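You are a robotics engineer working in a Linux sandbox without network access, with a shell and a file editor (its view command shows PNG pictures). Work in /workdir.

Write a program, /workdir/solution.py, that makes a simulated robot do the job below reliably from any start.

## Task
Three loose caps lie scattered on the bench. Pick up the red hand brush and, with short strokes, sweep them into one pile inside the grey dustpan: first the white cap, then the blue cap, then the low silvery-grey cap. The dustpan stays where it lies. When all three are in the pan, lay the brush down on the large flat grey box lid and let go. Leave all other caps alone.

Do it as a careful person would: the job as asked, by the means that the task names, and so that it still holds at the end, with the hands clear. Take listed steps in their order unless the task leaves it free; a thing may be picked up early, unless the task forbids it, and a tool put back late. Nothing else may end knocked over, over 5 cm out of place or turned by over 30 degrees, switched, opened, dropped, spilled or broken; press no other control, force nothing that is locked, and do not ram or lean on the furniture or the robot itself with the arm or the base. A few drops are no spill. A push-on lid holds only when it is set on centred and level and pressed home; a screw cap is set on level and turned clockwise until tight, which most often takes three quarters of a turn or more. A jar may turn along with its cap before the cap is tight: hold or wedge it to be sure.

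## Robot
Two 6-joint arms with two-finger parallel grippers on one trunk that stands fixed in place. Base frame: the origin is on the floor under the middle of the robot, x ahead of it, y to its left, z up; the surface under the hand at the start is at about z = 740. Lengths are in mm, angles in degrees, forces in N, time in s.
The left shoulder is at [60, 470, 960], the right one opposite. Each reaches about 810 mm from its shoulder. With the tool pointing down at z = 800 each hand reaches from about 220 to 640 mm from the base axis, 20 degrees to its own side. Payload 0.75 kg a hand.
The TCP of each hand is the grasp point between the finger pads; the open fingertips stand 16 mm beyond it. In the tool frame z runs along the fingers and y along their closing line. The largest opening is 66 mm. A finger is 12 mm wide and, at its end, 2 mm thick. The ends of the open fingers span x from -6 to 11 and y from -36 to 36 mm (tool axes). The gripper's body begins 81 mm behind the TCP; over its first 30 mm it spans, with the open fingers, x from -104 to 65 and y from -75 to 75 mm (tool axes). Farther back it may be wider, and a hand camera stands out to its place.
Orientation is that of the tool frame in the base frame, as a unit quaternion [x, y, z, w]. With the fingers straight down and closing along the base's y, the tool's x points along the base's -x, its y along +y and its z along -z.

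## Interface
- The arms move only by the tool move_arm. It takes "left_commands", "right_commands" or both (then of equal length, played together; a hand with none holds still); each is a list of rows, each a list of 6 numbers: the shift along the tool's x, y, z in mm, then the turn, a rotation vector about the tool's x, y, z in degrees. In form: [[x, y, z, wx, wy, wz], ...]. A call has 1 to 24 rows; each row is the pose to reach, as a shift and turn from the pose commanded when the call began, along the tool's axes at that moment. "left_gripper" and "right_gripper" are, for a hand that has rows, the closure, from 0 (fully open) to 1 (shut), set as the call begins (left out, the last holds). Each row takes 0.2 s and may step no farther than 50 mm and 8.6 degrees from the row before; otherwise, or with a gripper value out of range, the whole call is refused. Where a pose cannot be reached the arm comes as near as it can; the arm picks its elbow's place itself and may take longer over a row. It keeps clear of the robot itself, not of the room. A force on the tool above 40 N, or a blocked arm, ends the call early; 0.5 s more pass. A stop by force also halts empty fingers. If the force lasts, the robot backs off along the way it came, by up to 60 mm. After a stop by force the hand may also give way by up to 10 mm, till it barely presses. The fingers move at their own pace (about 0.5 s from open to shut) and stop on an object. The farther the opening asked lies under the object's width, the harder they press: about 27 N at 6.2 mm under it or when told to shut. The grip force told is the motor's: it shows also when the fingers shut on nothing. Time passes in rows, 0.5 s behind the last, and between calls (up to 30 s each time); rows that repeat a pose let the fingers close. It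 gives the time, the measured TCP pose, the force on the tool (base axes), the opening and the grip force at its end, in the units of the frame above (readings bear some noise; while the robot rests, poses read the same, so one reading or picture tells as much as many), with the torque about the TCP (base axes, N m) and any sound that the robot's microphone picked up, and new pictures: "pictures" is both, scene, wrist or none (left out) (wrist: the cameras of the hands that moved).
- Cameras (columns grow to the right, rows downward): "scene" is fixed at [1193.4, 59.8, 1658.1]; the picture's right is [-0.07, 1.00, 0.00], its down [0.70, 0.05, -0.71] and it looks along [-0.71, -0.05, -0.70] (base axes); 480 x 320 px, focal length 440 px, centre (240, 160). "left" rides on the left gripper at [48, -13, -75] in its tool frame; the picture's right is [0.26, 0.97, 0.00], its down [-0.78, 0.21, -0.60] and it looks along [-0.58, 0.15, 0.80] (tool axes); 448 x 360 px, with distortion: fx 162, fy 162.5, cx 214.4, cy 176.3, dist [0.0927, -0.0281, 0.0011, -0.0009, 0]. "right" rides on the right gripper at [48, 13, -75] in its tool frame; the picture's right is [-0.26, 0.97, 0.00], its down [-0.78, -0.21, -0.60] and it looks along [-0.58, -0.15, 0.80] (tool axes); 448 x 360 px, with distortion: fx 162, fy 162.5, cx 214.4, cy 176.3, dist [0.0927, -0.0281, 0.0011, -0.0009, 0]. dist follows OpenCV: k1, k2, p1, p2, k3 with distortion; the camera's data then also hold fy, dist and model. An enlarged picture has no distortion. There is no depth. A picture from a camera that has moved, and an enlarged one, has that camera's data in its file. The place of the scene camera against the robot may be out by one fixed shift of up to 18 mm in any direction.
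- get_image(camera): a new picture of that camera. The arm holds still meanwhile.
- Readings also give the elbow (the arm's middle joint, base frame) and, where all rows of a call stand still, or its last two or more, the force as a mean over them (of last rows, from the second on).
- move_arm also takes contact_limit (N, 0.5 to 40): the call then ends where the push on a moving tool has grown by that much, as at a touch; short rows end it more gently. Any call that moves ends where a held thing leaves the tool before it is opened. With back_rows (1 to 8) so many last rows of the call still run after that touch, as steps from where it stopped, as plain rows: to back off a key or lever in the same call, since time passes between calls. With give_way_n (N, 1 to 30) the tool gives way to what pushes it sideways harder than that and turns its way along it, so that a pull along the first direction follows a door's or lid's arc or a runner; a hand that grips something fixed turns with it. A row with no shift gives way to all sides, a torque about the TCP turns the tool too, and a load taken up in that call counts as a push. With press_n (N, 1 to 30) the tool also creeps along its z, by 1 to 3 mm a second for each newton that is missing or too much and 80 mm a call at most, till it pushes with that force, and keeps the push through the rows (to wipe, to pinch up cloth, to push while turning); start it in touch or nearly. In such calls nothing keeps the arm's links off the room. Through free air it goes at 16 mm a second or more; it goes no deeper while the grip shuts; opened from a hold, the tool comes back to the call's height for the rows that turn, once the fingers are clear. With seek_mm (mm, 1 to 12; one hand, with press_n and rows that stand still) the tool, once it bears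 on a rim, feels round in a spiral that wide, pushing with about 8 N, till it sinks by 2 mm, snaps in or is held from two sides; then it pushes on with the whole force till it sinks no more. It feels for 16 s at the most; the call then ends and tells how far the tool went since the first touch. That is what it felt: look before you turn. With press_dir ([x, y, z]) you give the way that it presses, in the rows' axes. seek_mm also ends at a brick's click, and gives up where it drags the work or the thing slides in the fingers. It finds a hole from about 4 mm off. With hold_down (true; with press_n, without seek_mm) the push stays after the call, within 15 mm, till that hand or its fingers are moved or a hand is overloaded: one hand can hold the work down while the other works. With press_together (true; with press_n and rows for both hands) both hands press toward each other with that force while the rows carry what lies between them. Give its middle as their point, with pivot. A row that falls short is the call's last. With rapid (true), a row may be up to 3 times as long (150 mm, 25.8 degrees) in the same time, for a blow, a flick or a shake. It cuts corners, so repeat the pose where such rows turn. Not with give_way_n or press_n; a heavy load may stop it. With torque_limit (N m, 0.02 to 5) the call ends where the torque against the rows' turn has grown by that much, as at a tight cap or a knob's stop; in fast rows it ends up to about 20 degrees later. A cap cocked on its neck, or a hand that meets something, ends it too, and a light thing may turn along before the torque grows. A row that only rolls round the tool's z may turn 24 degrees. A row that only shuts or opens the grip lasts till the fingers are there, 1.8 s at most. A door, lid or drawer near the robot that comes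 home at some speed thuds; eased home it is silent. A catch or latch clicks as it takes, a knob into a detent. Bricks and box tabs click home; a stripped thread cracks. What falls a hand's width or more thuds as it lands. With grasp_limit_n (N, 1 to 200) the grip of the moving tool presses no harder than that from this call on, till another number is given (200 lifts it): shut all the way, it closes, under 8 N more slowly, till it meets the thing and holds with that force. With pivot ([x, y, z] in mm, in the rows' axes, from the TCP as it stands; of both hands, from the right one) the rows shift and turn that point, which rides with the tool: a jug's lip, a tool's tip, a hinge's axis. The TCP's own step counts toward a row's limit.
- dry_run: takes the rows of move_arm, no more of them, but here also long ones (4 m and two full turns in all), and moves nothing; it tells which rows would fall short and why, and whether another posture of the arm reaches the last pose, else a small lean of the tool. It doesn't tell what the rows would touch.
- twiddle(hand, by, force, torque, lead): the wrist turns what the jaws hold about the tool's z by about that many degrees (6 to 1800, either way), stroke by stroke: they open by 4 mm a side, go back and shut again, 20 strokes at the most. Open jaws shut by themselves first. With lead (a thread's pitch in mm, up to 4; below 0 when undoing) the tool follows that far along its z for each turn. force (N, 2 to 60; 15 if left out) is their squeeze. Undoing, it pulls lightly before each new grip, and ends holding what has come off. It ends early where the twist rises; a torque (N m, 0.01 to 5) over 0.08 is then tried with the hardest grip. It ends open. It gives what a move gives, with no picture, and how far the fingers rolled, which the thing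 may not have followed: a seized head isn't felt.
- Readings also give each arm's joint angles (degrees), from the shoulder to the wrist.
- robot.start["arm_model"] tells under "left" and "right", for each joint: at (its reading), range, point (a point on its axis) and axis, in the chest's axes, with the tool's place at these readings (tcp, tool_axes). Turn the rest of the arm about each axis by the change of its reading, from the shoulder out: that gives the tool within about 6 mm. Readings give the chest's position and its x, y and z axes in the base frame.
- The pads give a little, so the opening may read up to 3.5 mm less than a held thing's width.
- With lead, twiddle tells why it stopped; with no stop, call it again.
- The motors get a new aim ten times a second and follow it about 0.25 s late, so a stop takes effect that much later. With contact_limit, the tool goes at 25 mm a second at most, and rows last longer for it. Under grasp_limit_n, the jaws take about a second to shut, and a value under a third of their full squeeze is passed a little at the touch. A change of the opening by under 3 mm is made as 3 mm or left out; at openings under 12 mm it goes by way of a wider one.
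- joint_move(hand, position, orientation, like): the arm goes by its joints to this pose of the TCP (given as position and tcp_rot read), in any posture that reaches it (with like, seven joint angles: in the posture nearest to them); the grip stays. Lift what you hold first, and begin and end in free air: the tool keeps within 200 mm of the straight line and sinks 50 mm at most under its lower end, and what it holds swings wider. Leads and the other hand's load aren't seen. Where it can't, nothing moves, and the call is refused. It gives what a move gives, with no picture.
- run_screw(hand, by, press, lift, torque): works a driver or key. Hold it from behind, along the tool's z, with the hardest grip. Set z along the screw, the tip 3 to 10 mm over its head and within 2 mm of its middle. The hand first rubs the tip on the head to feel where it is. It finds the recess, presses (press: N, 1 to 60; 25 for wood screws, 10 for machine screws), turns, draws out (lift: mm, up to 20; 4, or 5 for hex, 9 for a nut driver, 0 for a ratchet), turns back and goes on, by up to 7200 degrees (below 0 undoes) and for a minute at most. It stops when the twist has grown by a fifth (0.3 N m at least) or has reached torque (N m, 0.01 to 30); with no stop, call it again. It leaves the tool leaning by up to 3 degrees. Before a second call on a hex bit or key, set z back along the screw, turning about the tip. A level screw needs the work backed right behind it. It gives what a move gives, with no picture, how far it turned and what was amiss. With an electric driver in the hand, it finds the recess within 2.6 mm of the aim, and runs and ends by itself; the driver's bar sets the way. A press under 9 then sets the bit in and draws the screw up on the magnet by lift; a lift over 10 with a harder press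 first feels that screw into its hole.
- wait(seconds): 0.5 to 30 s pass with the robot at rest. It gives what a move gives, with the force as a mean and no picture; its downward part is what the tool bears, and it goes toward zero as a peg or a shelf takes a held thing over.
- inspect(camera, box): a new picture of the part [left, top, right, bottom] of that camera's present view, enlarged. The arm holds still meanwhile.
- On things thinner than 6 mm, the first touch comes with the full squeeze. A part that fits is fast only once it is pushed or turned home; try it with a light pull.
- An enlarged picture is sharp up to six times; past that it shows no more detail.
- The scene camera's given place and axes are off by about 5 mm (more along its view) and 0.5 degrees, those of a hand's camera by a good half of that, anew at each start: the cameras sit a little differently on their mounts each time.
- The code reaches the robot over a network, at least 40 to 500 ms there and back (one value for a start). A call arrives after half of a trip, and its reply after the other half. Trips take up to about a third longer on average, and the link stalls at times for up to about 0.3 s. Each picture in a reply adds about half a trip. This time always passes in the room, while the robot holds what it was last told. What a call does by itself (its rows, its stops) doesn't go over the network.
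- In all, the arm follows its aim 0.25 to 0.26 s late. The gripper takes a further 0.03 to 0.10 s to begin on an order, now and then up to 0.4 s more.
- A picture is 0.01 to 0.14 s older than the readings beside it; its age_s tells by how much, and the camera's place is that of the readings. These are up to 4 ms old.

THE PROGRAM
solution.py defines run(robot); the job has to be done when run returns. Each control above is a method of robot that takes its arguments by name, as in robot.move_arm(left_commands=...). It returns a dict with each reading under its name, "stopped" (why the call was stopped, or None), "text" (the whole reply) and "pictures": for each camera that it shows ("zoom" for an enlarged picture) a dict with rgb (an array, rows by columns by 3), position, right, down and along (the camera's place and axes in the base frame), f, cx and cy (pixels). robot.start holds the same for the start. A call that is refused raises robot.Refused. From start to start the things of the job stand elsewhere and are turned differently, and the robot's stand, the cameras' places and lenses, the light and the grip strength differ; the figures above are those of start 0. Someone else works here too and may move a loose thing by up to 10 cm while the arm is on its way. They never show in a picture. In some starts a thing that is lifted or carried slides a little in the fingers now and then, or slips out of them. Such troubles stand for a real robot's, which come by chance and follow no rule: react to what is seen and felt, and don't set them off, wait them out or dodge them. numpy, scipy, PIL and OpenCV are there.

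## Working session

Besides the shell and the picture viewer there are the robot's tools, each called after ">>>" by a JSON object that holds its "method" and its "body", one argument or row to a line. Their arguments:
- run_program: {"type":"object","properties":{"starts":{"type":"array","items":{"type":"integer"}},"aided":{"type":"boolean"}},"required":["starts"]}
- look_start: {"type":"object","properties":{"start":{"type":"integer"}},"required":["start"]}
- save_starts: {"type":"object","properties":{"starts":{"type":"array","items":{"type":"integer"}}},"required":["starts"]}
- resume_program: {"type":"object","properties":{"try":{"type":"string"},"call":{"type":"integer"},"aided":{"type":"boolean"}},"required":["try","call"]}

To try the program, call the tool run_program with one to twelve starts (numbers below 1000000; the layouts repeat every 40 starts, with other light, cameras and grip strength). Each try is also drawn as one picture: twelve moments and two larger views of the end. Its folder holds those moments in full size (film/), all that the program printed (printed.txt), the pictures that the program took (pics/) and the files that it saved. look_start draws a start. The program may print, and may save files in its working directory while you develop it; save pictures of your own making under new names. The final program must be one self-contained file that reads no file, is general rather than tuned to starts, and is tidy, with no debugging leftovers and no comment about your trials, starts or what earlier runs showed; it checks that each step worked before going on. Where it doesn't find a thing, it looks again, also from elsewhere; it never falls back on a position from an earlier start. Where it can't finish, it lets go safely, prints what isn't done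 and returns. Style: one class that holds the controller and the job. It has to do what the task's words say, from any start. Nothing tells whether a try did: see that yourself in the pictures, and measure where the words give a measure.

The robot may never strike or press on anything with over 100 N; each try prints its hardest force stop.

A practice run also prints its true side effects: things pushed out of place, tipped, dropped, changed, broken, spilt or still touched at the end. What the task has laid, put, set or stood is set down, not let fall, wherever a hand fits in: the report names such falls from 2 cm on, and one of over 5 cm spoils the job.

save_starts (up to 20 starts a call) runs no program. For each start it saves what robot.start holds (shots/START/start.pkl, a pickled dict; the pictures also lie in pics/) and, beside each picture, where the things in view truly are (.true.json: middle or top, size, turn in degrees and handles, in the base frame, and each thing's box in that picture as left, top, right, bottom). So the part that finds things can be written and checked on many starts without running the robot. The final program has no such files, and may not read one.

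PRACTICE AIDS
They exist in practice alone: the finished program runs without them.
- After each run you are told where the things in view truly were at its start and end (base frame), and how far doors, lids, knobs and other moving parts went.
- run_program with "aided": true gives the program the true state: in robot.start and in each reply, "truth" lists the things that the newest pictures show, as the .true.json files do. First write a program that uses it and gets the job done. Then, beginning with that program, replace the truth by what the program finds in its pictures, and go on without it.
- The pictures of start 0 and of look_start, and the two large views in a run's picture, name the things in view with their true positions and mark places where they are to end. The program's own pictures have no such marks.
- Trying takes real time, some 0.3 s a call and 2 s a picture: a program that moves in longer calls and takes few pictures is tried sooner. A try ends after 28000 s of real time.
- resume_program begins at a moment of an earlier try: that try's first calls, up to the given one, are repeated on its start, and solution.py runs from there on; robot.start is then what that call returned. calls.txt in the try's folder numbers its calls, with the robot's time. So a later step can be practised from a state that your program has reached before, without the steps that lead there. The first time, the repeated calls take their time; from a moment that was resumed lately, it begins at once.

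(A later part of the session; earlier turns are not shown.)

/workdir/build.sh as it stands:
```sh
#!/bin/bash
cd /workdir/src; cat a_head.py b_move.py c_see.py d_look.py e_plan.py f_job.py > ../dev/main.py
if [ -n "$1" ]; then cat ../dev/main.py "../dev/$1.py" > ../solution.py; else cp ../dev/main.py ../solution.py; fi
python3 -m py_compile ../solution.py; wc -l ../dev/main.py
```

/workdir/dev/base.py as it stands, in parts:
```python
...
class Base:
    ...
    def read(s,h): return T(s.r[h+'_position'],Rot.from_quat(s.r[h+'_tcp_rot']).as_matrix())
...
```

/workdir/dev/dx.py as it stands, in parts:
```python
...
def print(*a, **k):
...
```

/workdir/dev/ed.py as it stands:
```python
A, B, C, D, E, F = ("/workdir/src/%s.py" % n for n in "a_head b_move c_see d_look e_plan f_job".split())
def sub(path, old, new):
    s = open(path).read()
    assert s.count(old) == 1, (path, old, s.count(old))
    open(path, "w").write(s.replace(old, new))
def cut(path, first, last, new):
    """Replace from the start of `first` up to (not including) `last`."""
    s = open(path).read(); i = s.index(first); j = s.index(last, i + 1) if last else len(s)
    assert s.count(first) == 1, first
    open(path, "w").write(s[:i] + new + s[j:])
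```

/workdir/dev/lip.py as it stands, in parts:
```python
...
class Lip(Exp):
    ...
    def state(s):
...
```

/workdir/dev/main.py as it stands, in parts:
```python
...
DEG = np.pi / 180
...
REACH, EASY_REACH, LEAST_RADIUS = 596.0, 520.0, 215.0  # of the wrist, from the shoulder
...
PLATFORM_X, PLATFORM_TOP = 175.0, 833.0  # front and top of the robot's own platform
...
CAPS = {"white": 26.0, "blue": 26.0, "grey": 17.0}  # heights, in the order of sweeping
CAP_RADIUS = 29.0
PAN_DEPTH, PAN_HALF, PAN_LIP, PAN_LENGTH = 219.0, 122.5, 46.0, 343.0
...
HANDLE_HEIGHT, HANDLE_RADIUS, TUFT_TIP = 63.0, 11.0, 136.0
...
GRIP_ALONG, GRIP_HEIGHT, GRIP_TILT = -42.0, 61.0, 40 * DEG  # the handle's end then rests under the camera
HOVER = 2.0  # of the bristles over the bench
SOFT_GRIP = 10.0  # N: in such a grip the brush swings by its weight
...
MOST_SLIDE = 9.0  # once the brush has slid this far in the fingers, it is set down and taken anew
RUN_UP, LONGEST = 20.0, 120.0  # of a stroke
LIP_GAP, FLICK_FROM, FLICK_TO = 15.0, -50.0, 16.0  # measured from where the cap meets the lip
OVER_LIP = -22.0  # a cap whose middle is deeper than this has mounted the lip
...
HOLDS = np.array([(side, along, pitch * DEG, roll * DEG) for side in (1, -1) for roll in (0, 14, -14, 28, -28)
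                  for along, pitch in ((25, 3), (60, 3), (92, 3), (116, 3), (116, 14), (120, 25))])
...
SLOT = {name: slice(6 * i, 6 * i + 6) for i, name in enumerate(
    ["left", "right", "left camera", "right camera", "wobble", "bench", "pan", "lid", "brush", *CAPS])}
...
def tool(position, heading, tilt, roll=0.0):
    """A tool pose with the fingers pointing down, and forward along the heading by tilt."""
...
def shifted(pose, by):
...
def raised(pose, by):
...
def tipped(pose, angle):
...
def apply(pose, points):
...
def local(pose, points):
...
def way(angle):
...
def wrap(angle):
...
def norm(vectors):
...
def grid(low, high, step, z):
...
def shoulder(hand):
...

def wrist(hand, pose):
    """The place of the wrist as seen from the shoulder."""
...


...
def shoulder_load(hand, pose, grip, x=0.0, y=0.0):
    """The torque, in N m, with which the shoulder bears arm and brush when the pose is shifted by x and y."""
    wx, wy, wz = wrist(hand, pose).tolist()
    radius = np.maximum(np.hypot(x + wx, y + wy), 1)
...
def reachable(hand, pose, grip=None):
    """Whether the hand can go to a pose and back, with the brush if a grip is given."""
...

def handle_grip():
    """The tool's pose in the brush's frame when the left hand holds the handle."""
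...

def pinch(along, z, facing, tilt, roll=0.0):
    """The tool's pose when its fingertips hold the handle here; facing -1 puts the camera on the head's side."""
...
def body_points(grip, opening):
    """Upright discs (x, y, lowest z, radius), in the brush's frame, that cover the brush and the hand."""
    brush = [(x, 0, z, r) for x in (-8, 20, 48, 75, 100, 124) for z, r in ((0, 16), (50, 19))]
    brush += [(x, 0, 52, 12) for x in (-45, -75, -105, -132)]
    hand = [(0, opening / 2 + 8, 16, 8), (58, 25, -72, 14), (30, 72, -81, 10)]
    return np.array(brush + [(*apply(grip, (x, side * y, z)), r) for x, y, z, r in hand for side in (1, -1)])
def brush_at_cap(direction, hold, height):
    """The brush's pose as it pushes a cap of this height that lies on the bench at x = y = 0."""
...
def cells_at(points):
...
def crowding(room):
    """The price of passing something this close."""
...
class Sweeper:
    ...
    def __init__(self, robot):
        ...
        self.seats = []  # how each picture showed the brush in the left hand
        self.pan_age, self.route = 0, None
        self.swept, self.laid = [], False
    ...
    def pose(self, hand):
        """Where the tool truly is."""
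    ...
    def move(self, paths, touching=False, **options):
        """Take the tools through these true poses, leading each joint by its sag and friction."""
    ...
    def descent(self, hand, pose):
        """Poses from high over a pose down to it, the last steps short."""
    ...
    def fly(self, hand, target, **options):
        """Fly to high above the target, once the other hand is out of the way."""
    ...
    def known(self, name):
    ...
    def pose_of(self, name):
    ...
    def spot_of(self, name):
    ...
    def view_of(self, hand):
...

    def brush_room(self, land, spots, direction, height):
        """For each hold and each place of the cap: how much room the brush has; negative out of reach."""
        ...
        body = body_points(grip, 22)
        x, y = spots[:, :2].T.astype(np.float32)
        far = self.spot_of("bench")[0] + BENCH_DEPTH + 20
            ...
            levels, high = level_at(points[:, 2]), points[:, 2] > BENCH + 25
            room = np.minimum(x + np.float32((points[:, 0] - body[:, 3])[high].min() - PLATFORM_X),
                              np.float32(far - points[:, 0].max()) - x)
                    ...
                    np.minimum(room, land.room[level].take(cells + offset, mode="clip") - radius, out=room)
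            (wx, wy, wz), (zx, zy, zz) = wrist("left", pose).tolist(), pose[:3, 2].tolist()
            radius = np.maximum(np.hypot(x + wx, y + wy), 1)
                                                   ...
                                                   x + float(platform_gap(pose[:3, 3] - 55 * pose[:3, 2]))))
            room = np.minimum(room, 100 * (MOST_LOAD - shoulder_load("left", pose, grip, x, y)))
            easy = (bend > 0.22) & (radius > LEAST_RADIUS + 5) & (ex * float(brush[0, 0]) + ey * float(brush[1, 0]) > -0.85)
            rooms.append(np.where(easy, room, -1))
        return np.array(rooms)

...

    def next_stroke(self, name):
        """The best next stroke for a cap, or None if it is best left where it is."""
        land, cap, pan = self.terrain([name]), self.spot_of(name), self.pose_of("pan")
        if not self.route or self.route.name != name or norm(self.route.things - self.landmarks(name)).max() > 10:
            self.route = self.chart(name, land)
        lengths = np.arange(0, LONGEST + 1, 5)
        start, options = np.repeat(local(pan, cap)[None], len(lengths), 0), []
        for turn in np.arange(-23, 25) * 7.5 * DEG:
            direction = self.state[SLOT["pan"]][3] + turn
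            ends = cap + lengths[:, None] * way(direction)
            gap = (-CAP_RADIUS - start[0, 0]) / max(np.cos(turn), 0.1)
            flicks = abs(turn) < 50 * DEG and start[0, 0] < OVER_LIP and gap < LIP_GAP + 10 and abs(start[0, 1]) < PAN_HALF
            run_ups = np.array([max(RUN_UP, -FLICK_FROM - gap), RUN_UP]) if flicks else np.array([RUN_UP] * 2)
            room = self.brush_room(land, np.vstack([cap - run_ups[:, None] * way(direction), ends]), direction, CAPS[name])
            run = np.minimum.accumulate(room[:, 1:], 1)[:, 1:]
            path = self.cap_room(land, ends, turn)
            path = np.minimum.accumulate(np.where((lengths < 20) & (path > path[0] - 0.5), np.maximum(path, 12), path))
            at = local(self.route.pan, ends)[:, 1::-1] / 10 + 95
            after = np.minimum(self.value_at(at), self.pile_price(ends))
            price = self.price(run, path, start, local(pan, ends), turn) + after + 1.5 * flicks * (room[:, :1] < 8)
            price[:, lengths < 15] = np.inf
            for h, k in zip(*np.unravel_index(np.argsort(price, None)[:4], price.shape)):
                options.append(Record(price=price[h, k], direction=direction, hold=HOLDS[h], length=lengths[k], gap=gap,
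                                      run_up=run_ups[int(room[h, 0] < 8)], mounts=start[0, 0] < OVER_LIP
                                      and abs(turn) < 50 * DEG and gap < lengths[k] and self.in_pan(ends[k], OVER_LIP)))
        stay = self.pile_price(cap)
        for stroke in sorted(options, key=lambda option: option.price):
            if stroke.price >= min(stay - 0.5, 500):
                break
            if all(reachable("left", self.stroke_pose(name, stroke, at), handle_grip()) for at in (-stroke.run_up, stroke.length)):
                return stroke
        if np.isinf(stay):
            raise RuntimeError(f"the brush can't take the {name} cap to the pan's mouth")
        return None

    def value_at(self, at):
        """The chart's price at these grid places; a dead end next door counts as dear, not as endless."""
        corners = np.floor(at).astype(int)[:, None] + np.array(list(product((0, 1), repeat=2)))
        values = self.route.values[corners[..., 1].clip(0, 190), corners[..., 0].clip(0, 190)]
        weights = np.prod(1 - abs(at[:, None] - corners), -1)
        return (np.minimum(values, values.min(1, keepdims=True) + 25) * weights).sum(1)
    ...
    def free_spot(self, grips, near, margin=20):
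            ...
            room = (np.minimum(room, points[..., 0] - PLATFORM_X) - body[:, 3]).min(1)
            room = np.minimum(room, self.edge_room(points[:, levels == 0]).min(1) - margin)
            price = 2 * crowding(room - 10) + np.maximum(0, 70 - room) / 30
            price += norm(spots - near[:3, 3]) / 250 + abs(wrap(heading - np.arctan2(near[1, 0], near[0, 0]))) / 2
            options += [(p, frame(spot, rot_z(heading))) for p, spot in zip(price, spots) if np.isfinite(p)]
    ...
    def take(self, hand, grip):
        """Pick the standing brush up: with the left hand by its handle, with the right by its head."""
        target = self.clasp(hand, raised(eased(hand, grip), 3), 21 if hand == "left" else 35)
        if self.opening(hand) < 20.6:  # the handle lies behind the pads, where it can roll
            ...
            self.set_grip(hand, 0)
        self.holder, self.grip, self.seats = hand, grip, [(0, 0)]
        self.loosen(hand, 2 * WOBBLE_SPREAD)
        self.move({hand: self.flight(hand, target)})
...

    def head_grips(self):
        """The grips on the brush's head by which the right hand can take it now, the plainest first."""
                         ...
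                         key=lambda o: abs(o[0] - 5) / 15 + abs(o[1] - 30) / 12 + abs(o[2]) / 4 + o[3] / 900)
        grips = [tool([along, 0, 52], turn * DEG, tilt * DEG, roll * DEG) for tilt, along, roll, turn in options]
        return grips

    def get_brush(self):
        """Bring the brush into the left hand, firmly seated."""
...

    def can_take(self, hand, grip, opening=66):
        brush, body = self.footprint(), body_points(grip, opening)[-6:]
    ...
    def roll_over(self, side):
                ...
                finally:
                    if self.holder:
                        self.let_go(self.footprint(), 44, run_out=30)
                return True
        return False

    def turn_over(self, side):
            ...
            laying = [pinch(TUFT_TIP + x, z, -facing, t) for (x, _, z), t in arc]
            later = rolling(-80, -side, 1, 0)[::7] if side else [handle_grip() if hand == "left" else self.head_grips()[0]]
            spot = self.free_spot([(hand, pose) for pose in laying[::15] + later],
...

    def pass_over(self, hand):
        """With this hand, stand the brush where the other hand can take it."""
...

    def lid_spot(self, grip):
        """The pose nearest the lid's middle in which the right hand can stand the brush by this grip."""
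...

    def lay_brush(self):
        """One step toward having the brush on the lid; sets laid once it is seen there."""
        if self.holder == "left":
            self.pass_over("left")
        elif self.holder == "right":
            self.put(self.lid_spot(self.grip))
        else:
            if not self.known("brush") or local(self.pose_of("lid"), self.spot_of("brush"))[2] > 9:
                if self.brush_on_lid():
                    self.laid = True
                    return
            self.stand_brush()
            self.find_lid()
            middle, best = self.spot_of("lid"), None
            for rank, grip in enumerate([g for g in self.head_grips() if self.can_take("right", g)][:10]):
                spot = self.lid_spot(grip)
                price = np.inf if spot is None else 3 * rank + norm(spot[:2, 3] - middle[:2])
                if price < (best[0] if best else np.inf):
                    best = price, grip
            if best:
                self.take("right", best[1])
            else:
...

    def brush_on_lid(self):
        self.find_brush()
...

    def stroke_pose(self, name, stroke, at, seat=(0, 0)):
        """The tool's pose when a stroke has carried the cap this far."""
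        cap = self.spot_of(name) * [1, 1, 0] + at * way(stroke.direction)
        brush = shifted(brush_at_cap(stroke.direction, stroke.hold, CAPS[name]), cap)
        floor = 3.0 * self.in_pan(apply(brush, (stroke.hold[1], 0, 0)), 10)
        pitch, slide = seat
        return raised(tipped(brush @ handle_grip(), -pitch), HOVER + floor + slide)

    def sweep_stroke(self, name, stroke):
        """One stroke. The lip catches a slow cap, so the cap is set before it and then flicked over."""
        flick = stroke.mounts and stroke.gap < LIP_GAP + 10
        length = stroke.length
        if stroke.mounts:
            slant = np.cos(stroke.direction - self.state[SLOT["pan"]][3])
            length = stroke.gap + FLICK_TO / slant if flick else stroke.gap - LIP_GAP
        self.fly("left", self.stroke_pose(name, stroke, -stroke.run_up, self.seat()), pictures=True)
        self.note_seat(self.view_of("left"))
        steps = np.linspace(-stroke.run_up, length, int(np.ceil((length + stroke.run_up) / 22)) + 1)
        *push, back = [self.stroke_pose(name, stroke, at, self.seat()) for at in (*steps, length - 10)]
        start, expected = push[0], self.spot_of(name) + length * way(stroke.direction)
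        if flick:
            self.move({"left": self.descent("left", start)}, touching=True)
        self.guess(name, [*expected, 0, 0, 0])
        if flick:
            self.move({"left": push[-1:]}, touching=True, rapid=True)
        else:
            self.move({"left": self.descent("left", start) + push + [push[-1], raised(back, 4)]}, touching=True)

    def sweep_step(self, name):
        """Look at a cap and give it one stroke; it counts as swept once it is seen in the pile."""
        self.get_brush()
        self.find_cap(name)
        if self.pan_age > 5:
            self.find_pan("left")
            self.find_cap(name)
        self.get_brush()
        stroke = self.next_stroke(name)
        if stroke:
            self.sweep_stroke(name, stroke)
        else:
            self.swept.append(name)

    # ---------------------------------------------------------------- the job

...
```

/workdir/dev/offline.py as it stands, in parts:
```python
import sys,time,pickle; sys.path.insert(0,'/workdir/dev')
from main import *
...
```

```bash
cd /workdir && cp -r src src_051 && cat > /tmp/e3.py <<'E'
import sys; sys.path.insert(0,'/workdir/dev')
from ed import *
# body model
sub(A,"""    brush += [(x, 0, 52, 12) for x in (-45, -75, -105, -132)]
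""","""    brush += [(x, 0, 52, 12) for x in (-45, -75, -105, -132)] + [(131, 0, 64, 15)]
""")
# planner for either hand
cut(E,"    def brush_room(","        x, y = spots[:, :2]",'''    def brush_room(self, land, spots, direction, height, hand="left"):
        """For each hold and each place of the cap: how much room the brush has; negative out of reach."""
        grip, cells = handle_grip() if hand == "left" else self.grip, cells_at(spots)
        body = body_points(grip, WIDTH[hand])
''')
sub(E,'wrist("left", pose).tolist()','wrist(hand, pose).tolist()')
sub(E,'shoulder_load("left", pose, grip, x, y)','shoulder_load(hand, pose, grip, x, y)')
sub(E,"""            easy = (bend > 0.22) & (radius > LEAST_RADIUS + 5) & (ex * float(brush[0, 0]) + ey * float(brush[1, 0]) > -0.85)
            rooms.append(np.where(easy, room, -1))
""","""            hx, hy = (np.sign(grip[1, 1]) * brush[:2, 0]).tolist()
            easy = (bend > 0.22) & (radius > LEAST_RADIUS + 5) & (ex * hx + ey * hy > -0.85)
            rooms.append(np.where(easy & (hand == "left" or hold[3] == 0), room, -1))
""")
sub(E,"""(points[:, 0] - body[:, 3])[high].min() - PLATFORM_X)""","""(points[:, 0] - body[:, 3])[high].min() - PLATFORM_X - 4)""")
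cut(E,"    def next_stroke(","    def value_at(",'''    def next_stroke(self, name):
        """The best next stroke for a cap, or None if none is of use."""
        hand, land, cap, pan = self.holder, self.terrain([name]), self.spot_of(name), self.pose_of("pan")
        if not self.route or self.route.name != name or norm(self.route.things - self.landmarks(name)).max() > 10:
            self.route = self.chart(name, land)
        lengths = np.arange(0, LONGEST + 1, 5)
        start, options = np.repeat(local(pan, cap)[None], len(lengths), 0), []
        for turn in np.arange(-23, 25) * 7.5 * DEG:
            direction = self.state[SLOT["pan"]][3] + turn
            ends = cap + lengths[:, None] * way(direction)
            gap = (-CAP_RADIUS - start[0, 0]) / max(np.cos(turn), 0.1)
            inward = abs(turn) < 50 * DEG and start[0, 0] < OVER_LIP
            flicks = inward and gap < LIP_GAP + 10 and abs(start[0, 1]) < PAN_HALF
            run_ups = np.array([max(RUN_UP, -FLICK_FROM - gap) if flicks else RUN_UP, RUN_UP])
            spots = np.vstack([cap - run_ups[:, None] * way(direction), ends])
            room = self.brush_room(land, spots, direction, CAPS[name], hand)
            run = np.minimum.accumulate(room[:, 1:], 1)[:, 1:]
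            path = self.cap_room(land, ends, turn)
            path = np.minimum.accumulate(np.where((lengths < 20) & (path > path[0] - 0.5), np.maximum(path, 12), path))
            after = np.minimum(self.value_at(ends), self.pile_price(ends))
            if hand == "right":
                after = np.minimum(after, 200) + np.maximum(0, from_shoulder("left", ends) - EASY_SWEEP + 30) / 5
            price = self.price(run, path, start, local(pan, ends), turn) + after + 1.5 * flicks * (room[:, :1] < 8)
            price += self.doubts[:, None]
            price[:, lengths < 15] = np.inf
            for h, k in zip(*np.unravel_index(np.argsort(price, None)[:4], price.shape)):
                options.append(Record(price=price[h, k], direction=direction, hold=HOLDS[h], length=lengths[k], gap=gap,
                                      run_up=run_ups[int(room[h, 0] < 8)], start=cap,
                                      mounts=inward and gap < lengths[k] and self.in_pan(ends[k], OVER_LIP)))
        for stroke in sorted(options, key=lambda option: option.price):
            if stroke.price >= min(self.pile_price(cap) - 0.5, 500):
                break
            ends = [self.stroke_pose(name, stroke, at) for at in (-stroke.run_up, stroke.length)]
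            if all(reachable(hand, tipped(pose, slack), self.grip) for pose in ends for slack in (0, 3 * DEG)):
                return stroke
        return None

    def learn(self, stroke, cap):
        """Make the place that a stroke began at as dear as it proved to be, and doubt a hold that missed the cap."""
        nodes = apply(self.route.pan, grid((-950, -950), (951, 951), 10, 0))
        near = norm((nodes - stroke.start)[..., :2]) < 11
        if self.holder == "left":
            self.route.values[near] = np.maximum(self.route.values[near], stroke.price)
        missed = norm(cap - stroke.start) < min(0.4 * stroke.length, 12) and not stroke.mounts
        missed |= stroke.mounts and stroke.gap < LIP_GAP + 10 and not self.in_pan(cap, OVER_LIP)
        alike = (HOLDS[:, 2:] == stroke.hold[2:]).sum(1) + (HOLDS[:, 1] == stroke.hold[1])
        self.doubts = self.doubts + alike ** 2 / 6 if missed else self.doubts / 2

''')
sub(E,'''    def value_at(self, at):
        """The chart's price at these grid places; a dead end next door counts as dear, not as endless."""
''','''    def value_at(self, spots):
        """The chart's price at these places; a dead end next door counts as dear, not as endless."""
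        at = local(self.route.pan, spots)[:, 1::-1] / 10 + 95
''')
sub(A,"def wrist(hand, pose):",'''def from_shoulder(hand, points):
    return norm((points - shoulder(hand))[..., :2])


def wrist(hand, pose):''')
sub(A,"HOVER = 2.0","WIDTH = {\"left\": 21.5, \"right\": 35.0}  # of the brush where each hand takes it\nEASY_SWEEP = 730.0  # from the shoulder; the right hand pushes a cap toward the left till it is this near\nHOVER = 2.0")
sub(A,"self.pan_age, self.route = 0, None","self.pan_age, self.route, self.stroke = 0, None, None\n        self.sweeping, self.doubts = \"left\", np.zeros(len(HOLDS))  # the hand in use, and the added price of each hold")
sub(F,"""21 if hand == "left" else 35)""","WIDTH[hand])")
sub(F,'''        grips = [tool([along, 0, 52], turn * DEG, tilt * DEG, roll * DEG) for tilt, along, roll, turn in options]
        return grips
''','''        return [tool([along, 0, 52], turn * DEG, tilt * DEG, roll * DEG) for tilt, along, roll, turn in options]
''')
cut(F,"    def get_brush(self):","    def can_take(",'''    def get_brush(self, hand):
        """Bring the brush into this hand, well seated."""
        if self.holder == "left" and self.seat()[0] < -4 * DEG:
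            self.settle()
        if self.holder == hand == "left" and (self.seat()[1] > MOST_SLIDE or abs(self.seat()[0]) > 12 * DEG):
            self.put_aside()
        for _ in range(5):
            if self.holder == hand:
                return
            if self.holder:
                self.pass_over(self.holder)
                continue
            self.stand_brush()
            if hand == "left" and self.can_take(hand, handle_grip()):
                self.take(hand, handle_grip())
            elif any(self.can_take("right", grip) for grip in self.head_grips()):
                self.take("right", self.meeting("right")[0])
            else:
                self.pass_over("left")
        raise InterruptedError(f"the brush didn't come into the {hand} hand")

    def put_aside(self):
        brush = self.pose(self.holder) @ np.linalg.inv(self.grip)
        spot = self.free_spot([(self.holder, self.grip)], brush)
        if spot is not None:
            self.put(spot)

''')
cut(F,"    def pass_over(self, hand):","    def lid_spot(",'''    def meeting(self, giver):
        """A grip for the right hand, and a pose in which one hand can stand the brush and the other take it."""
        brush = self.pose(giver) @ np.linalg.inv(self.grip) if self.holder else self.pose_of("brush")
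        if giver == "right":
            grips = [self.grip] if self.holder else [grip for grip in self.head_grips() if self.can_take(giver, grip)]
        else:
            grips = [grip for grip in self.head_grips() if self.lid_spot(grip) is not None]
        for grip in grips[:6]:
            spot = self.free_spot([("right", grip), ("left", handle_grip())], brush)
            if spot is not None:
                return grip, spot
        raise RuntimeError("the hands can't pass the brush to each other")

    def pass_over(self, giver):
        """With this hand, stand the brush where the other hand can take it."""
        grip, spot = self.meeting(giver)
        if not self.holder:
            if giver == "left" and not self.can_take(giver, handle_grip()):
                raise RuntimeError("no hand reaches the brush")
            self.take(giver, grip if giver == "right" else handle_grip())
        self.put(spot)

''')
cut(F,"    def stroke_pose(","    # ---------------------------------------------------------------- the job",'''    def stroke_pose(self, name, stroke, at, seat=(0, 0)):
        """The tool's pose when a stroke has carried the cap this far."""
        cap, (pitch, slide) = stroke.start * [1, 1, 0] + at * way(stroke.direction), seat
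        brush = shifted(brush_at_cap(stroke.direction, stroke.hold, CAPS[name]), cap)
        tip = apply(brush, (TUFT_TIP, 0, 0))
        floor = 3.0 * (self.in_pan(apply(brush, (stroke.hold[1], 0, 0)), 10) or self.edge_room(tip) < 0)
        return raised(tipped(brush @ self.grip, -pitch), HOVER + floor + slide)

    def sweep_stroke(self, name, stroke):
        """One stroke. The lip catches a slow cap, so the cap is set before it and then flicked over."""
        hand, length, flick = self.holder, stroke.length, stroke.mounts and stroke.gap < LIP_GAP + 10
        if stroke.mounts:
            slant = np.cos(stroke.direction - self.state[SLOT["pan"]][3])
            length = stroke.gap + FLICK_TO / slant if flick else stroke.gap - LIP_GAP
        self.fly(hand, self.stroke_pose(name, stroke, -stroke.run_up, self.seat()), pictures=True)
        self.note_seat(self.view_of(hand))
        if self.seat()[1] > MOST_SLIDE + 3:
            return
        steps = np.linspace(-stroke.run_up, length, int(np.ceil((length + stroke.run_up) / 22)) + 1)
        *push, back = [self.stroke_pose(name, stroke, at, self.seat()) for at in (*steps, length - 10)]
        if flick:
            self.move({hand: self.descent(hand, push[0])}, touching=True)
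        self.guess(name, [*(stroke.start + length * way(stroke.direction)), 0, 0, 0])
        self.stroke = stroke
        if flick:
            self.move({hand: push[-1:]}, touching=True, rapid=True)
        else:
            self.move({hand: self.descent(hand, push[0]) + push + [push[-1], raised(back, 4)]}, touching=True)

    def sweep_step(self, name):
        """Look at a cap and give it one stroke; it counts as swept once it is seen in the pile."""
        if not self.for_right_hand(name, 0):
            self.sweeping = "left"
        elif self.for_right_hand(name, 35) and self.holder != "left":
            self.sweeping = "right"
        self.get_brush(self.sweeping)
        self.find_cap(name)
        if self.pan_age > 5:
            self.find_pan("left")
            self.find_cap(name)
        if self.stroke:
            self.learn(self.stroke, self.spot_of(name))
        self.stroke = None
        if self.sweeping == "right" and not self.for_right_hand(name, 0):
            return
        self.get_brush(self.sweeping)
        stroke = self.next_stroke(name)
        if stroke:
            self.stuck.clear()
            self.sweep_stroke(name, stroke)
        elif np.isfinite(self.pile_price(self.spot_of(name))):
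            self.swept.append(name)
        else:
            self.stuck.add(self.sweeping)
            if len(self.stuck) > self.for_right_hand(name, 0):
                raise RuntimeError(f"the brush can't take the {name} cap to the pan's mouth")

    def for_right_hand(self, name, margin):
        cap = self.spot_of(name)
        return from_shoulder("left", cap) > EASY_SWEEP + margin and from_shoulder("right", cap) < EASY_SWEEP + 30

''')
sub(F,'''        if not self.for_right_hand(name, 0):
            self.sweeping = "left"
        elif self.for_right_hand(name, 35) and self.holder != "left":
            self.sweeping = "right"
        self.get_brush(self.sweeping)
''','''        margin = {"left": np.inf, None: 35, "right": 0}[self.holder]
        hand = "right" if self.for_right_hand(name, 0 if "left" in self.stuck else margin) else "left"
        hand = "left" if "right" in self.stuck else hand
        self.get_brush(hand)
''')
s=open(F).read().replace("self.sweeping","hand"); open(F,"w").write(s)
sub(A,"""self.sweeping, self.doubts = "left", np.zeros(len(HOLDS))  # the hand in use, and the added price of each hold""","""self.doubts, self.stuck = np.zeros(len(HOLDS)), set()  # each hold's added price; hands that found no stroke""")
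sub(F,'''        if self.holder:
            spot = self.free_spot([(self.holder, self.grip)], self.pose(self.holder) @ np.linalg.inv(self.grip))
            if spot is not None:
                self.put(spot)
        for hand''','''        if self.holder:
            self.put_aside()
        for hand''')
sub(F,"""        self.holder, self.grip, self.seats = hand, grip, [(0, 0)]
""","""        self.holder, self.grip, self.seats = hand, grip, [(0, 0)]
""")
sub(E,"""            room = np.minimum(room, self.edge_room(points[:, levels == 0]).min(1) - margin)
            price = 2 * crowding(room - 10) + np.maximum(0, 70 - room) / 30
""","""            edge = self.edge_room(points[:, levels == 0]).min(1)
            room = np.minimum(room, edge - margin)
            price = 2 * crowding(room - 10) + np.maximum(0, 70 - room) / 30 + np.maximum(0, 100 - edge) / 25
""")
E
python3 /tmp/e3.py; ./build.sh dbg; cat > dev/offline2.py <<'E'
from offline import *
def simulate(n,noise=3,show=False):
    s=setup(n); rng=np.random.default_rng(n); o=[f'{n:2d}']; t=time.time(); s.seats=[(0,0)]; count={"left":0,"right":0}
    def get(hand): s.holder=hand; s.grip=handle_grip() if hand=="left" else s.head_grips()[0]
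    def do(name,st):
        L=st.length
        if st.mounts: L=st.gap+FLICK_TO/np.cos(st.direction-s.state[SLOT['pan']][3]) if st.gap<LIP_GAP+10 else st.gap-LIP_GAP
        if show: print(s.holder,name,s.spot_of(name)[:2],local(s.pose_of('pan'),s.spot_of(name))[:2],'dir %d turn %d L %d'%(wrap(st.direction)/DEG,wrap(st.direction-s.state[SLOT['pan']][3])/DEG,L),(st.hold/[1,1,DEG,DEG]).round(1),st.mounts,round(st.price,1))
        s.state[SLOT[name]][:3]+=L*way(st.direction)+np.r_[rng.normal(0,noise,2),0]; count[s.holder]+=1; s.stroke=st
    s.get_brush=get; s.find_cap=lambda n:None; s.sweep_stroke=do
    for name in CAPS:
        count.update(left=0,right=0)
        try: s.persist(lambda:s.sweep_step(name),lambda:name in s.swept,45)
        except RuntimeError as e: o.append(f'{name} FAIL after {count}'); break
        o.append(f'{count["right"] or " "} {count["left"]:2d} {local(s.pose_of("pan"),s.spot_of(name))[:2].round()}')
    print(" | ".join(o),f'{time.time()-t:.0f}s',flush=True)
if __name__=='__main__':
    for n in sys.argv[1:]: simulate(int(n.strip('v')),show='v' in n)
E
cd dev; export OMP_NUM_THREADS=1; (python3 offline2.py $(seq 0 2 39) > /tmp/o1.txt 2>&1 &  python3 offline2.py $(seq 1 2 39) > /tmp/o2.txt 2>&1; wait); sort -n /tmp/o1.txt /tmp/o2.txt
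```

```text
1636 ../dev/main.py
                           ~~~~~~~~^^^^^^^^^^^^^^^^^^^^^^^^^^^^^^^^^
                           ~~~~~~~~^^^^^^^^^^^^^^^^^^^^^^^^^^^^^^^^^
                          ~~~~~~~~~~~~^^^^^^
                          ~~~~~~~~~~~~^^^^^^
         ~~~~~~~~~^^^^^^^^^^^^^^^^^^^^^^^^^^^^^^^^^^^^^^^^^^^^^^^^^^^^^
         ~~~~~~~~~^^^^^^^^^^^^^^^^^^^^^^^^^^^^^^^^^^^^^^^^^^^^^^^^^^^^^
    for n in sys.argv[1:]: simulate(int(n.strip('v')),show='v' in n)
    for n in sys.argv[1:]: simulate(int(n.strip('v')),show='v' in n)
    self.get_brush()
    self.get_brush()
    step()
    step()
    try: s.persist(lambda:s.sweep_step(name),lambda:name in s.swept,45)
    try: s.persist(lambda:s.sweep_step(name),lambda:name in s.swept,45)
    try: s.persist(lambda:s.sweep_step(name),lambda:name in s.swept,45)
    try: s.persist(lambda:s.sweep_step(name),lambda:name in s.swept,45)
    ~~~~^^
    ~~~~^^
    ~~~~~~~~~~~~~~^^
    ~~~~~~~~~~~~~~^^
  File "/workdir/dev/main.py", line 1582, in sweep_step
  File "/workdir/dev/main.py", line 1582, in sweep_step
  File "/workdir/dev/main.py", line 1601, in persist
  File "/workdir/dev/main.py", line 1601, in persist
  File "/workdir/dev/offline2.py", line 13, in <lambda>
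  File "/workdir/dev/offline2.py", line 13, in <lambda>
  File "/workdir/dev/offline2.py", line 13, in simulate
  File "/workdir/dev/offline2.py", line 13, in simulate
  File "/workdir/dev/offline2.py", line 18, in <module>
  File "/workdir/dev/offline2.py", line 18, in <module>
Traceback (most recent call last):
Traceback (most recent call last):
TypeError: simulate.<locals>.get() missing 1 required positional argument: 'hand'
TypeError: simulate.<locals>.get() missing 1 required positional argument: 'hand'Traceback (most recent call last):
  File "/tmp/e3.py", line 83, in <module>
    sub(A,"self.pan_age, self.route = 0, None","self.pan_age, self.route, self.stroke = 0, None, None\n        self.sweeping, self.doubts = \"left\", np.zeros(len(HOLDS))  # the hand in use, and the added price of each hold")
    ~~~^^^^^^^^^^^^^^^^^^^^^^^^^^^^^^^^^^^^^^^^^^^^^^^^^^^^^^^^^^^^^^^^^^^^^^^^^^^^^^^^^^^^^^^^^^^^^^^^^^^^^^^^^^^^^^^^^^^^^^^^^^^^^^^^^^^^^^^^^^^^^^^^^^^^^^^^^^^^^^^^^^^^^^^^^^^^^^^^^^^^^^^^^^^^^^^^^^^^^^^^^^^^^^^^^^^^^^^^^^
  File "/workdir/dev/ed.py", line 4, in sub
    assert s.count(old) == 1, (path, old, s.count(old))
           ^^^^^^^^^^^^^^^^^
AssertionError: ('/workdir/src/a_head.py', 'self.pan_age, self.route = 0, None', 0)
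```

```bash
cd /workdir && cp src_051/*.py src/ && sed -i 's/sub(A,"self.pan_age, self.route/sub(B,"self.pan_age, self.route/; s/sub(A,"""self.sweeping, self.doubts/sub(B,"""self.sweeping, self.doubts/' /tmp/e3.py && python3 /tmp/e3.py && ./build.sh dbg && cd dev && export OMP_NUM_THREADS=1 && (python3 offline2.py $(seq 0 2 39) > /tmp/o1.txt 2>&1 &  python3 offline2.py $(seq 1 2 39) > /tmp/o2.txt 2>&1; wait); sort -n /tmp/o1.txt /tmp/o2.txt | tail -42
```

```text
1667 ../dev/main.py
 0 |    6 [146.   4.] |    4 [103.  -3.] |    4 [84. 48.] 15s
 1 |   11 [145.  -3.] |    9 [109. -37.] |    7 [89. 16.] 22s
 2 |   10 [144.  -4.] |    7 [110. -40.] |   11 [84.  1.] 23s
 3 | 2  6 [144.   3.] |    4 [109. -29.] |    5 [88.  8.] 17s
 4 | white FAIL after {'left': 0, 'right': 0} 2s
 5 |    9 [139. -18.] |    9 [ 84. -17.] |   13 [83. 10.] 27s
 6 |    5 [142. -14.] |    6 [96.  1.] |    9 [ 77. -43.] 20s
 7 |    8 [138.   4.] |    7 [115.  43.] |    9 [ 90. -10.] 21s
 8 |    5 [148.   8.] |    3 [112. -33.] |    5 [91. 19.] 15s
 9 |   10 [139.   7.] |    5 [112. -49.] |    7 [ 86. -13.] 19s
10 | white FAIL after {'left': 0, 'right': 0} 2s
11 |    5 [139. -11.] |    5 [104.  23.] |    8 [ 88. -25.] 18s
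12 |    6 [145.   6.] |    3 [113. -26.] |    4 [87. 18.] 14s
13 |   10 [145.  13.] |    8 [102.  -7.] |   10 [86. 39.] 24s
14 |    9 [140.   0.] |    6 [111. -43.] |    6 [81. -3.] 19s
15 |   14 [145.  -3.] |    8 [102. -33.] |    6 [91. 28.] 24s
16 |    8 [146.   5.] |    4 [ 98. -27.] |    6 [81. 17.] 18s
17 |   20 [139. -11.] |   13 [ 97. -33.] |   10 [87. 17.] 33s
18 |   22 [144.  12.] |   16 [104. -15.] |   16 [81. 42.] 41s
19 |    9 [143.  -1.] |    6 [ 98. -41.] |    5 [82. 12.] 19s
20 |    4 [143.   2.] |    3 [103.  35.] |    7 [86. -2.] 15s
21 |    9 [150.   6.] |    8 [104. -21.] |    6 [87. 26.] 21s
22 |    8 [146.  -6.] |    5 [106. -43.] |    4 [93.  8.] 18s
23 |    9 [145.  -4.] |    7 [ 98. -27.] |    8 [82. 18.] 18s
24 | white FAIL after {'left': 0, 'right': 0} 2s
25 |    8 [141.   4.] |    6 [101. -37.] |    5 [89.  6.] 19s
26 |    9 [144.  -2.] |    8 [109. -44.] |    8 [92.  4.] 22s
27 |   10 [141.  -3.] |    5 [ 96. -37.] |    5 [87. 15.] 18s
28 |    5 [140.  -4.] |    4 [103.  31.] |    5 [ 84. -19.] 16s
29 |   13 [144.  -5.] |    4 [100. -47.] |    5 [83. 11.] 20s
30 |   11 [147.   6.] |    8 [ 99. -11.] |    9 [89. 34.] 21s
31 | white FAIL after {'left': 0, 'right': 0} 3s
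32 |    8 [144.   1.] |    7 [ 94. -10.] |    9 [78. 35.] 21s
33 | white FAIL after {'left': 0, 'right': 0} 2s
34 |    8 [143.  -9.] |    5 [106. -45.] |    7 [89.  1.] 18s
35 | white FAIL after {'left': 0, 'right': 2} 4s
36 |   10 [146.  -8.] |    9 [105. -43.] |    6 [79. -2.] 21s
37 | white FAIL after {'left': 0, 'right': 1} 3s
38 |    7 [142.  -4.] |    4 [103.  36.] |    7 [ 83. -23.] 17s
39 |   14 [145.   7.] |   11 [ 96. -17.] |   10 [90. 27.] 27s
```

```bash
cd /workdir/dev && export OMP_NUM_THREADS=1 && python3 offline2.py 35v 3v | head -20; cat > t1.py <<'E'
from offline import *
for n in (24,35):
    s=setup(n); s.holder="right"; s.seats=[(0,0)]; land=s.terrain(["white"]); cap=s.spot_of("white")
    print(n,cap,local(s.pose_of("lid"),cap),s.state[SLOT["lid"]][:4],from_shoulder("right",cap),from_shoulder("left",cap))
    for gi in (0,1):
        s.grip=s.head_grips()[gi]
        for d in range(0,360,30):
            r=s.brush_room(land,cap+np.array([[-20],[0],[30],[60]])*way(d*DEG),d*DEG,26,"right").min(1); h=r.argmax()
            print("  ",gi,d,round(r.max(),1),HOLDS[h]/[1,1,DEG,DEG],s.cap_room(land,cap[None]+30*way(d*DEG),2))
E
python3 t1.py
```

```text
right white [ 593. -123.] [-68.6 370.2] dir -65 turn 134 L 15 [ -1. 116.   3.   0.] False 227.1
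right white [ 595.9 -134.3] [-75.2 379.8] dir -72 turn 127 L 15 [ -1. 116.   3.   0.] False 230.6
35 | white FAIL after {'left': 0, 'right': 2} 4s
right white [ 566. -104.] [-224.  -147.9] dir 58 turn -30 L 30 [  1. 116.   3.   0.] False 30.1
right white [587.6 -86. ] [-205.6 -169.2] dir 89 turn 0 L 25 [  1. 116.   3.   0.] False 23.6
left white [589.3 -62.7] [-182.2 -170.5] dir 73 turn -14 L 85 [  1. 116.   3. -14.] False 11.9
left white [611.3  18.4] [-100.8 -191.1] dir 179 turn 90 L 115 [ -1. 116.  14. -28.] False 9.7
left white [490.3  19.7] [-101.6  -70.1] dir 111 turn 22 L 65 [  1.  60.   3. -28.] False 6.8
left white [463.9  90.2] [-31.6 -42.4] dir 89 turn 0 L 18 [ 1. 92.  3.  0.] True 5.0
left white [464.9 107.7] [-14.  -43.1] dir 111 turn 22 L 110 [ 1. 92.  3.  0.] False 3.4
left white [423.7 208.1] [85.6 -0.2] dir 89 turn 0 L 60 [ 1. 60.  3. 14.] False 1.4
left blue [337. -46.] [-170.    82.1] dir 6 turn -82 L 90 [  1.  25.   3. -14.] False 9.1
left blue [427.9 -36.5] [-158.9   -8.6] dir 73 turn -14 L 120 [ 1. 60.  3.  0.] False 7.1
left blue [463.8  78.2] [-43.6 -42.6] dir 89 turn 0 L 30 [ 1. 92.  3.  0.] True 5.1
left blue [464.4 113.4] [ -8.4 -42.6] dir 96 turn 7 L 120 [ 1. 92.  3.  0.] False 2.1
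left grey [269.  49.] [-76.2 151.7] dir -8 turn -97 L 25 [  1.  92.   3. -28.] False 10.8
left grey [293.2  46.9] [-77.8 127.5] dir 0 turn -90 L 120 [  1.  25.   3. -28.] False 9.2
left grey [419.  44.] [-78.5   1.7] dir 96 turn 7 L 40 [ 1. 60.  3.  0.] False 6.9
left grey [413.7  86.8] [-35.9   7.7] dir 89 turn 0 L 22 [ 1. 60.  3.  0.] True 3.4
left grey [411.4 108.8] [-13.9  10.3] dir 89 turn 0 L 100 [ 1. 60.  3.  0.] False 2.4
24 [ 661. -135.  740.] [345.1 -21.    0. ] [ 610.  -477.   740.     1.5] 688.059590442572 852.775468690323
   0 0 -1.0 [ 1. 25.  3. 14.] [101.6]
   0 30 -1.0 [ 1. 25.  3. 14.] [87.1]
   0 60 -1.0 [ 1. 25.  3. 14.] [85.1]
   0 90 -1.0 [ 1. 25.  3. 14.] [90.2]
   0 120 -1.0 [ 1. 25.  3. 14.] [103.2]
   0 150 -1.0 [ 1. 25.  3. 14.] [117.2]
   0 180 -1.0 [ 1. 25.  3. 14.] [132.2]
   0 210 -1.0 [ 1. 25.  3. 14.] [139.2]
   0 240 -1.0 [ 1. 25.  3. 14.] [129.8]
   0 270 -1.0 [ 1. 92.  3.  0.] [126.2]
   0 300 -1.0 [ 1. 25.  3.  0.] [129.6]
   0 330 -1.0 [ 1. 60.  3.  0.] [117.1]
   1 0 -1.0 [ 1. 25.  3. 14.] [101.6]
   1 30 -1.0 [ 1. 25.  3. 14.] [87.1]
   1 60 -1.0 [ 1. 25.  3. 14.] [85.1]
   1 90 -1.0 [ 1. 25.  3.  0.] [90.2]
   1 120 -1.0 [ 1. 25.  3.  0.] [103.2]
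   1 150 -1.0 [ 1. 25.  3. 14.] [117.2]
   1 180 -1.0 [ 1. 25.  3. 14.] [132.2]
   1 210 -1.0 [ 1. 25.  3. 14.] [139.2]
   1 240 -1.0 [ 1. 25.  3. 14.] [129.8]
   1 270 -1.0 [ 1. 25.  3. 14.] [126.2]
   1 300 -1.0 [ 1. 25.  3. 14.] [129.6]
   1 330 -1.0 [ 1. 25.  3. 14.] [117.1]
35 [ 593. -123.  740.] [-217.   53.    0.] [ 540.  -340.   740.    -1.6] 636.0015723251005 797.3318004444574
   0 0 -1.0 [ 1. 25.  3. 14.] [27.2]
   0 30 -1.0 [ 1. 25.  3. 14.] [42.2]
   0 60 -1.0 [ 1. 25.  3. 14.] [52.2]
   0 90 -1.0 [ 1. 25.  3. 14.] [57.2]
   0 120 -1.0 [ 1. 25.  3. 14.] [52.2]
   0 150 -1.0 [ 1. 25.  3. 14.] [42.2]
   0 180 -1.0 [ 1. 25.  3. 14.] [27.2]
   0 210 -1.0 [ 1. 25.  3. 14.] [12.2]
   0 240 -1.0 [ 1. 25.  3. 14.] [-0.2]
   0 270 -1.0 [ 1. 25.  3. 14.] [-2.8]
   0 300 -1.0 [ 1. 25.  3.  0.] [-0.2]
   0 330 -1.0 [ 1. 25.  3.  0.] [12.2]
   1 0 -1.0 [ 1. 25.  3. 14.] [27.2]
   1 30 -1.0 [ 1. 25.  3. 14.] [42.2]
   1 60 -1.0 [ 1. 25.  3. 14.] [52.2]
   1 90 -1.0 [ 1. 25.  3. 14.] [57.2]
   1 120 -1.0 [ 1. 25.  3.  0.] [52.2]
   1 150 -1.0 [ 1. 25.  3.  0.] [42.2]
   1 180 -1.0 [ 1. 25.  3. 14.] [27.2]
   1 210 -1.0 [ 1. 25.  3. 14.] [12.2]
   1 240 -1.0 [ 1. 25.  3. 14.] [-0.2]
   1 270 -1.0 [ 1. 25.  3. 14.] [-2.8]
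   1 300 -1.0 [ 1. 25.  3. 14.] [-0.2]
   1 330 -1.0 [ 1. 25.  3. 14.] [12.2]
```

```bash
cd /workdir && cat > /tmp/e4.py <<'E'
import sys; sys.path.insert(0,'/workdir/dev')
from ed import *
cut(A,"def handle_grip():","def pinch(",'''# The tool's pose in the brush's frame as each hand sweeps: the left holds the handle, the right the head.
GRIP = {"left": tool([GRIP_ALONG, 0, GRIP_HEIGHT], 0, GRIP_TILT), "right": tool([20, 0, 52], 0, 28 * DEG)}
# Grips on the head by which the right hand can carry the brush, the plainest first.
HEAD_GRIPS = [tool([along, 0, 52], turn * DEG, tilt * DEG, roll * DEG) for tilt, along, roll, turn in
              sorted(product((0, 15, -15, 30, -30), (30, 48, 12), (0, 10, -10), (0, 180)),
                     key=lambda o: abs(o[0] - 5) / 15 + abs(o[1] - 30) / 12 + abs(o[2]) / 4 + o[3] / 900)]


''')
cut(F,"    def head_grips(self):","    def put_aside(",'''    def get_brush(self, hand):
        """Bring the brush into this hand for sweeping, well seated."""
        if self.holder == "left" and self.seat()[0] < -4 * DEG:
            self.settle()
        if self.holder == hand == "left" and (self.seat()[1] > MOST_SLIDE or abs(self.seat()[0]) > 12 * DEG):
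            self.put_aside()
        for _ in range(5):
            if self.holder == hand and self.grip is GRIP[hand]:
                return
            if not self.holder:
                self.stand_brush()
            if not self.holder and self.can_take(hand, GRIP[hand]):
                self.take(hand, GRIP[hand])
            else:
                self.hand_to(hand, [GRIP[hand]])
        raise InterruptedError(f"the brush didn't come into the {hand} hand")

''')
cut(F,"    def meeting(self, giver):","    def lid_spot(",'''    def hand_to(self, hand, grips):
        """Stand the brush where this hand can take it by one of these grips."""
        if self.holder:
            brush, givers = self.pose(self.holder) @ np.linalg.inv(self.grip), [(self.holder, self.grip)]
        else:
            brush, givers = self.pose_of("brush"), [("left", GRIP["left"]), *(("right", grip) for grip in HEAD_GRIPS)]
            givers = [giver for giver in givers if self.can_take(*giver)]
        for giver, grip in product(givers[:6], grips[:6]):
            spot = self.free_spot([giver, (hand, grip)], brush)
            if spot is not None:
                if not self.holder:
                    self.take(*giver)
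                self.put(spot)
                return
        raise RuntimeError(f"the brush can't be brought within reach of the {hand} hand")

''')
cut(F,"    def lay_brush(self):","    def brush_on_lid(",'''    def lay_brush(self):
        """One step toward having the brush on the lid; sets laid once it is seen there."""
        if self.holder == "right" and self.lid_spot(self.grip) is not None:
            self.put(self.lid_spot(self.grip))
            return
        if not self.holder:
            if not self.known("brush") or local(self.pose_of("lid"), self.spot_of("brush"))[2] > 9:
                self.laid = self.brush_on_lid()
                if self.laid:
                    return
            self.stand_brush()
            self.find_lid()
            grips = [grip for grip in HEAD_GRIPS if self.can_take("right", grip)][:10]
            prices = [np.inf if spot is None else 3 * rank + norm((spot[:3, 3] - self.spot_of("lid"))[:2])
                      for rank, spot in enumerate(map(self.lid_spot, grips))]
            if np.isfinite(prices).any():
                self.take("right", grips[np.argmin(prices)])
                return
        self.hand_to("right", [grip for grip in HEAD_GRIPS if self.lid_spot(grip) is not None])

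''')
sub(F,'[handle_grip() if hand == "left" else self.head_grips()[0]]','[GRIP[hand] if hand == "left" else HEAD_GRIPS[0]]')
sub(E,'grip, cells = handle_grip() if hand == "left" else self.grip, cells_at(spots)','grip, cells = GRIP[hand], cells_at(spots)')
sub(E,"hx, hy = (np.sign(grip[1, 1]) * brush[:2, 0]).tolist()","hx, hy = brush[:2, 0].tolist()")
sub(D,"handle_grip()",'GRIP["left"]')
sub(F,"None: 35,","None: 55,")
E
python3 /tmp/e4.py; grep -n "handle_grip\|head_grips\|pass_over" src/*.py; ./build.sh dbg; cd dev; sed -i 's/s.grip=handle_grip() if hand=="left" else s.head_grips()\[0\]/s.grip=GRIP[hand]/' offline2.py; sed -i 's/handle_grip()/GRIP["left"]/g' inhand.py;  OMP_NUM_THREADS=1 python3 offline2.py 35v 24v | grep -v "blue\|grey"
```

```text
1650 ../dev/main.py
right white [ 593. -123.] [-68.6 370.2] dir 9 turn -150 L 15 [ -1. 120.  25.   0.] False 78.9
right white [ 604.4 -118.1] [-77.6 361.7] dir -4 turn -165 L 15 [ -1. 120.  25.   0.] False 83.0
right white [ 622.8 -117.2] [-94.6 354.6] dir -80 turn 119 L 15 [-1. 92.  3.  0.] False 226.8
right white [ 629.7 -131.9] [-106.1  366.1] dir -35 turn 165 L 15 [ -1. 120.  25.   0.] False 232.9
35 | white FAIL after {'left': 0, 'right': 4} 6s
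right white [ 661. -135.] [ 423.1 -130.6] dir 136 turn -157 L 120 [  1. 116.   3.   0.] False 41.6
right white [578.  -51.4] [ 313.  -172.4] dir 136 turn -157 L 120 [ 1. 92.  3.  0.] False 16.6
left white [487.5  30.7] [ 201.2 -221.8] dir 106 turn 172 L 80 [  1.  92.   3. -14.] False 14.3
left white [463.7 106.7] [ 122.1 -212.5] dir 99 turn 165 L 85 [ 1. 92.  3.  0.] False 12.7
left white [452.2 186.8] [  44.2 -190.5] dir 99 turn 165 L 100 [  1. 116.  14.   0.] False 11.5
left white [439.5 282.2] [ -48.1 -163.3] dir 24 turn 90 L 120 [  1. 116.   3. -14.] False 9.4
left white [548.5 333.7] [-50.8 -42.7] dir -58 turn 7 L 38 [-1. 92.  3.  0.] True 5.9
left white [570.4 299.1] [-10.3 -36.8] dir -43 turn 22 L 95 [-1. 25.  3.  0.] False 3.4
left white [644.7 234.8] [78.6  4.9] dir -65 turn 0 L 65 [-1. 60.  3.  0.] False 1.5
24 | 2  7 [142.   2.] |    8 [117. -32.] |    7 [87. -4.] 21s
```

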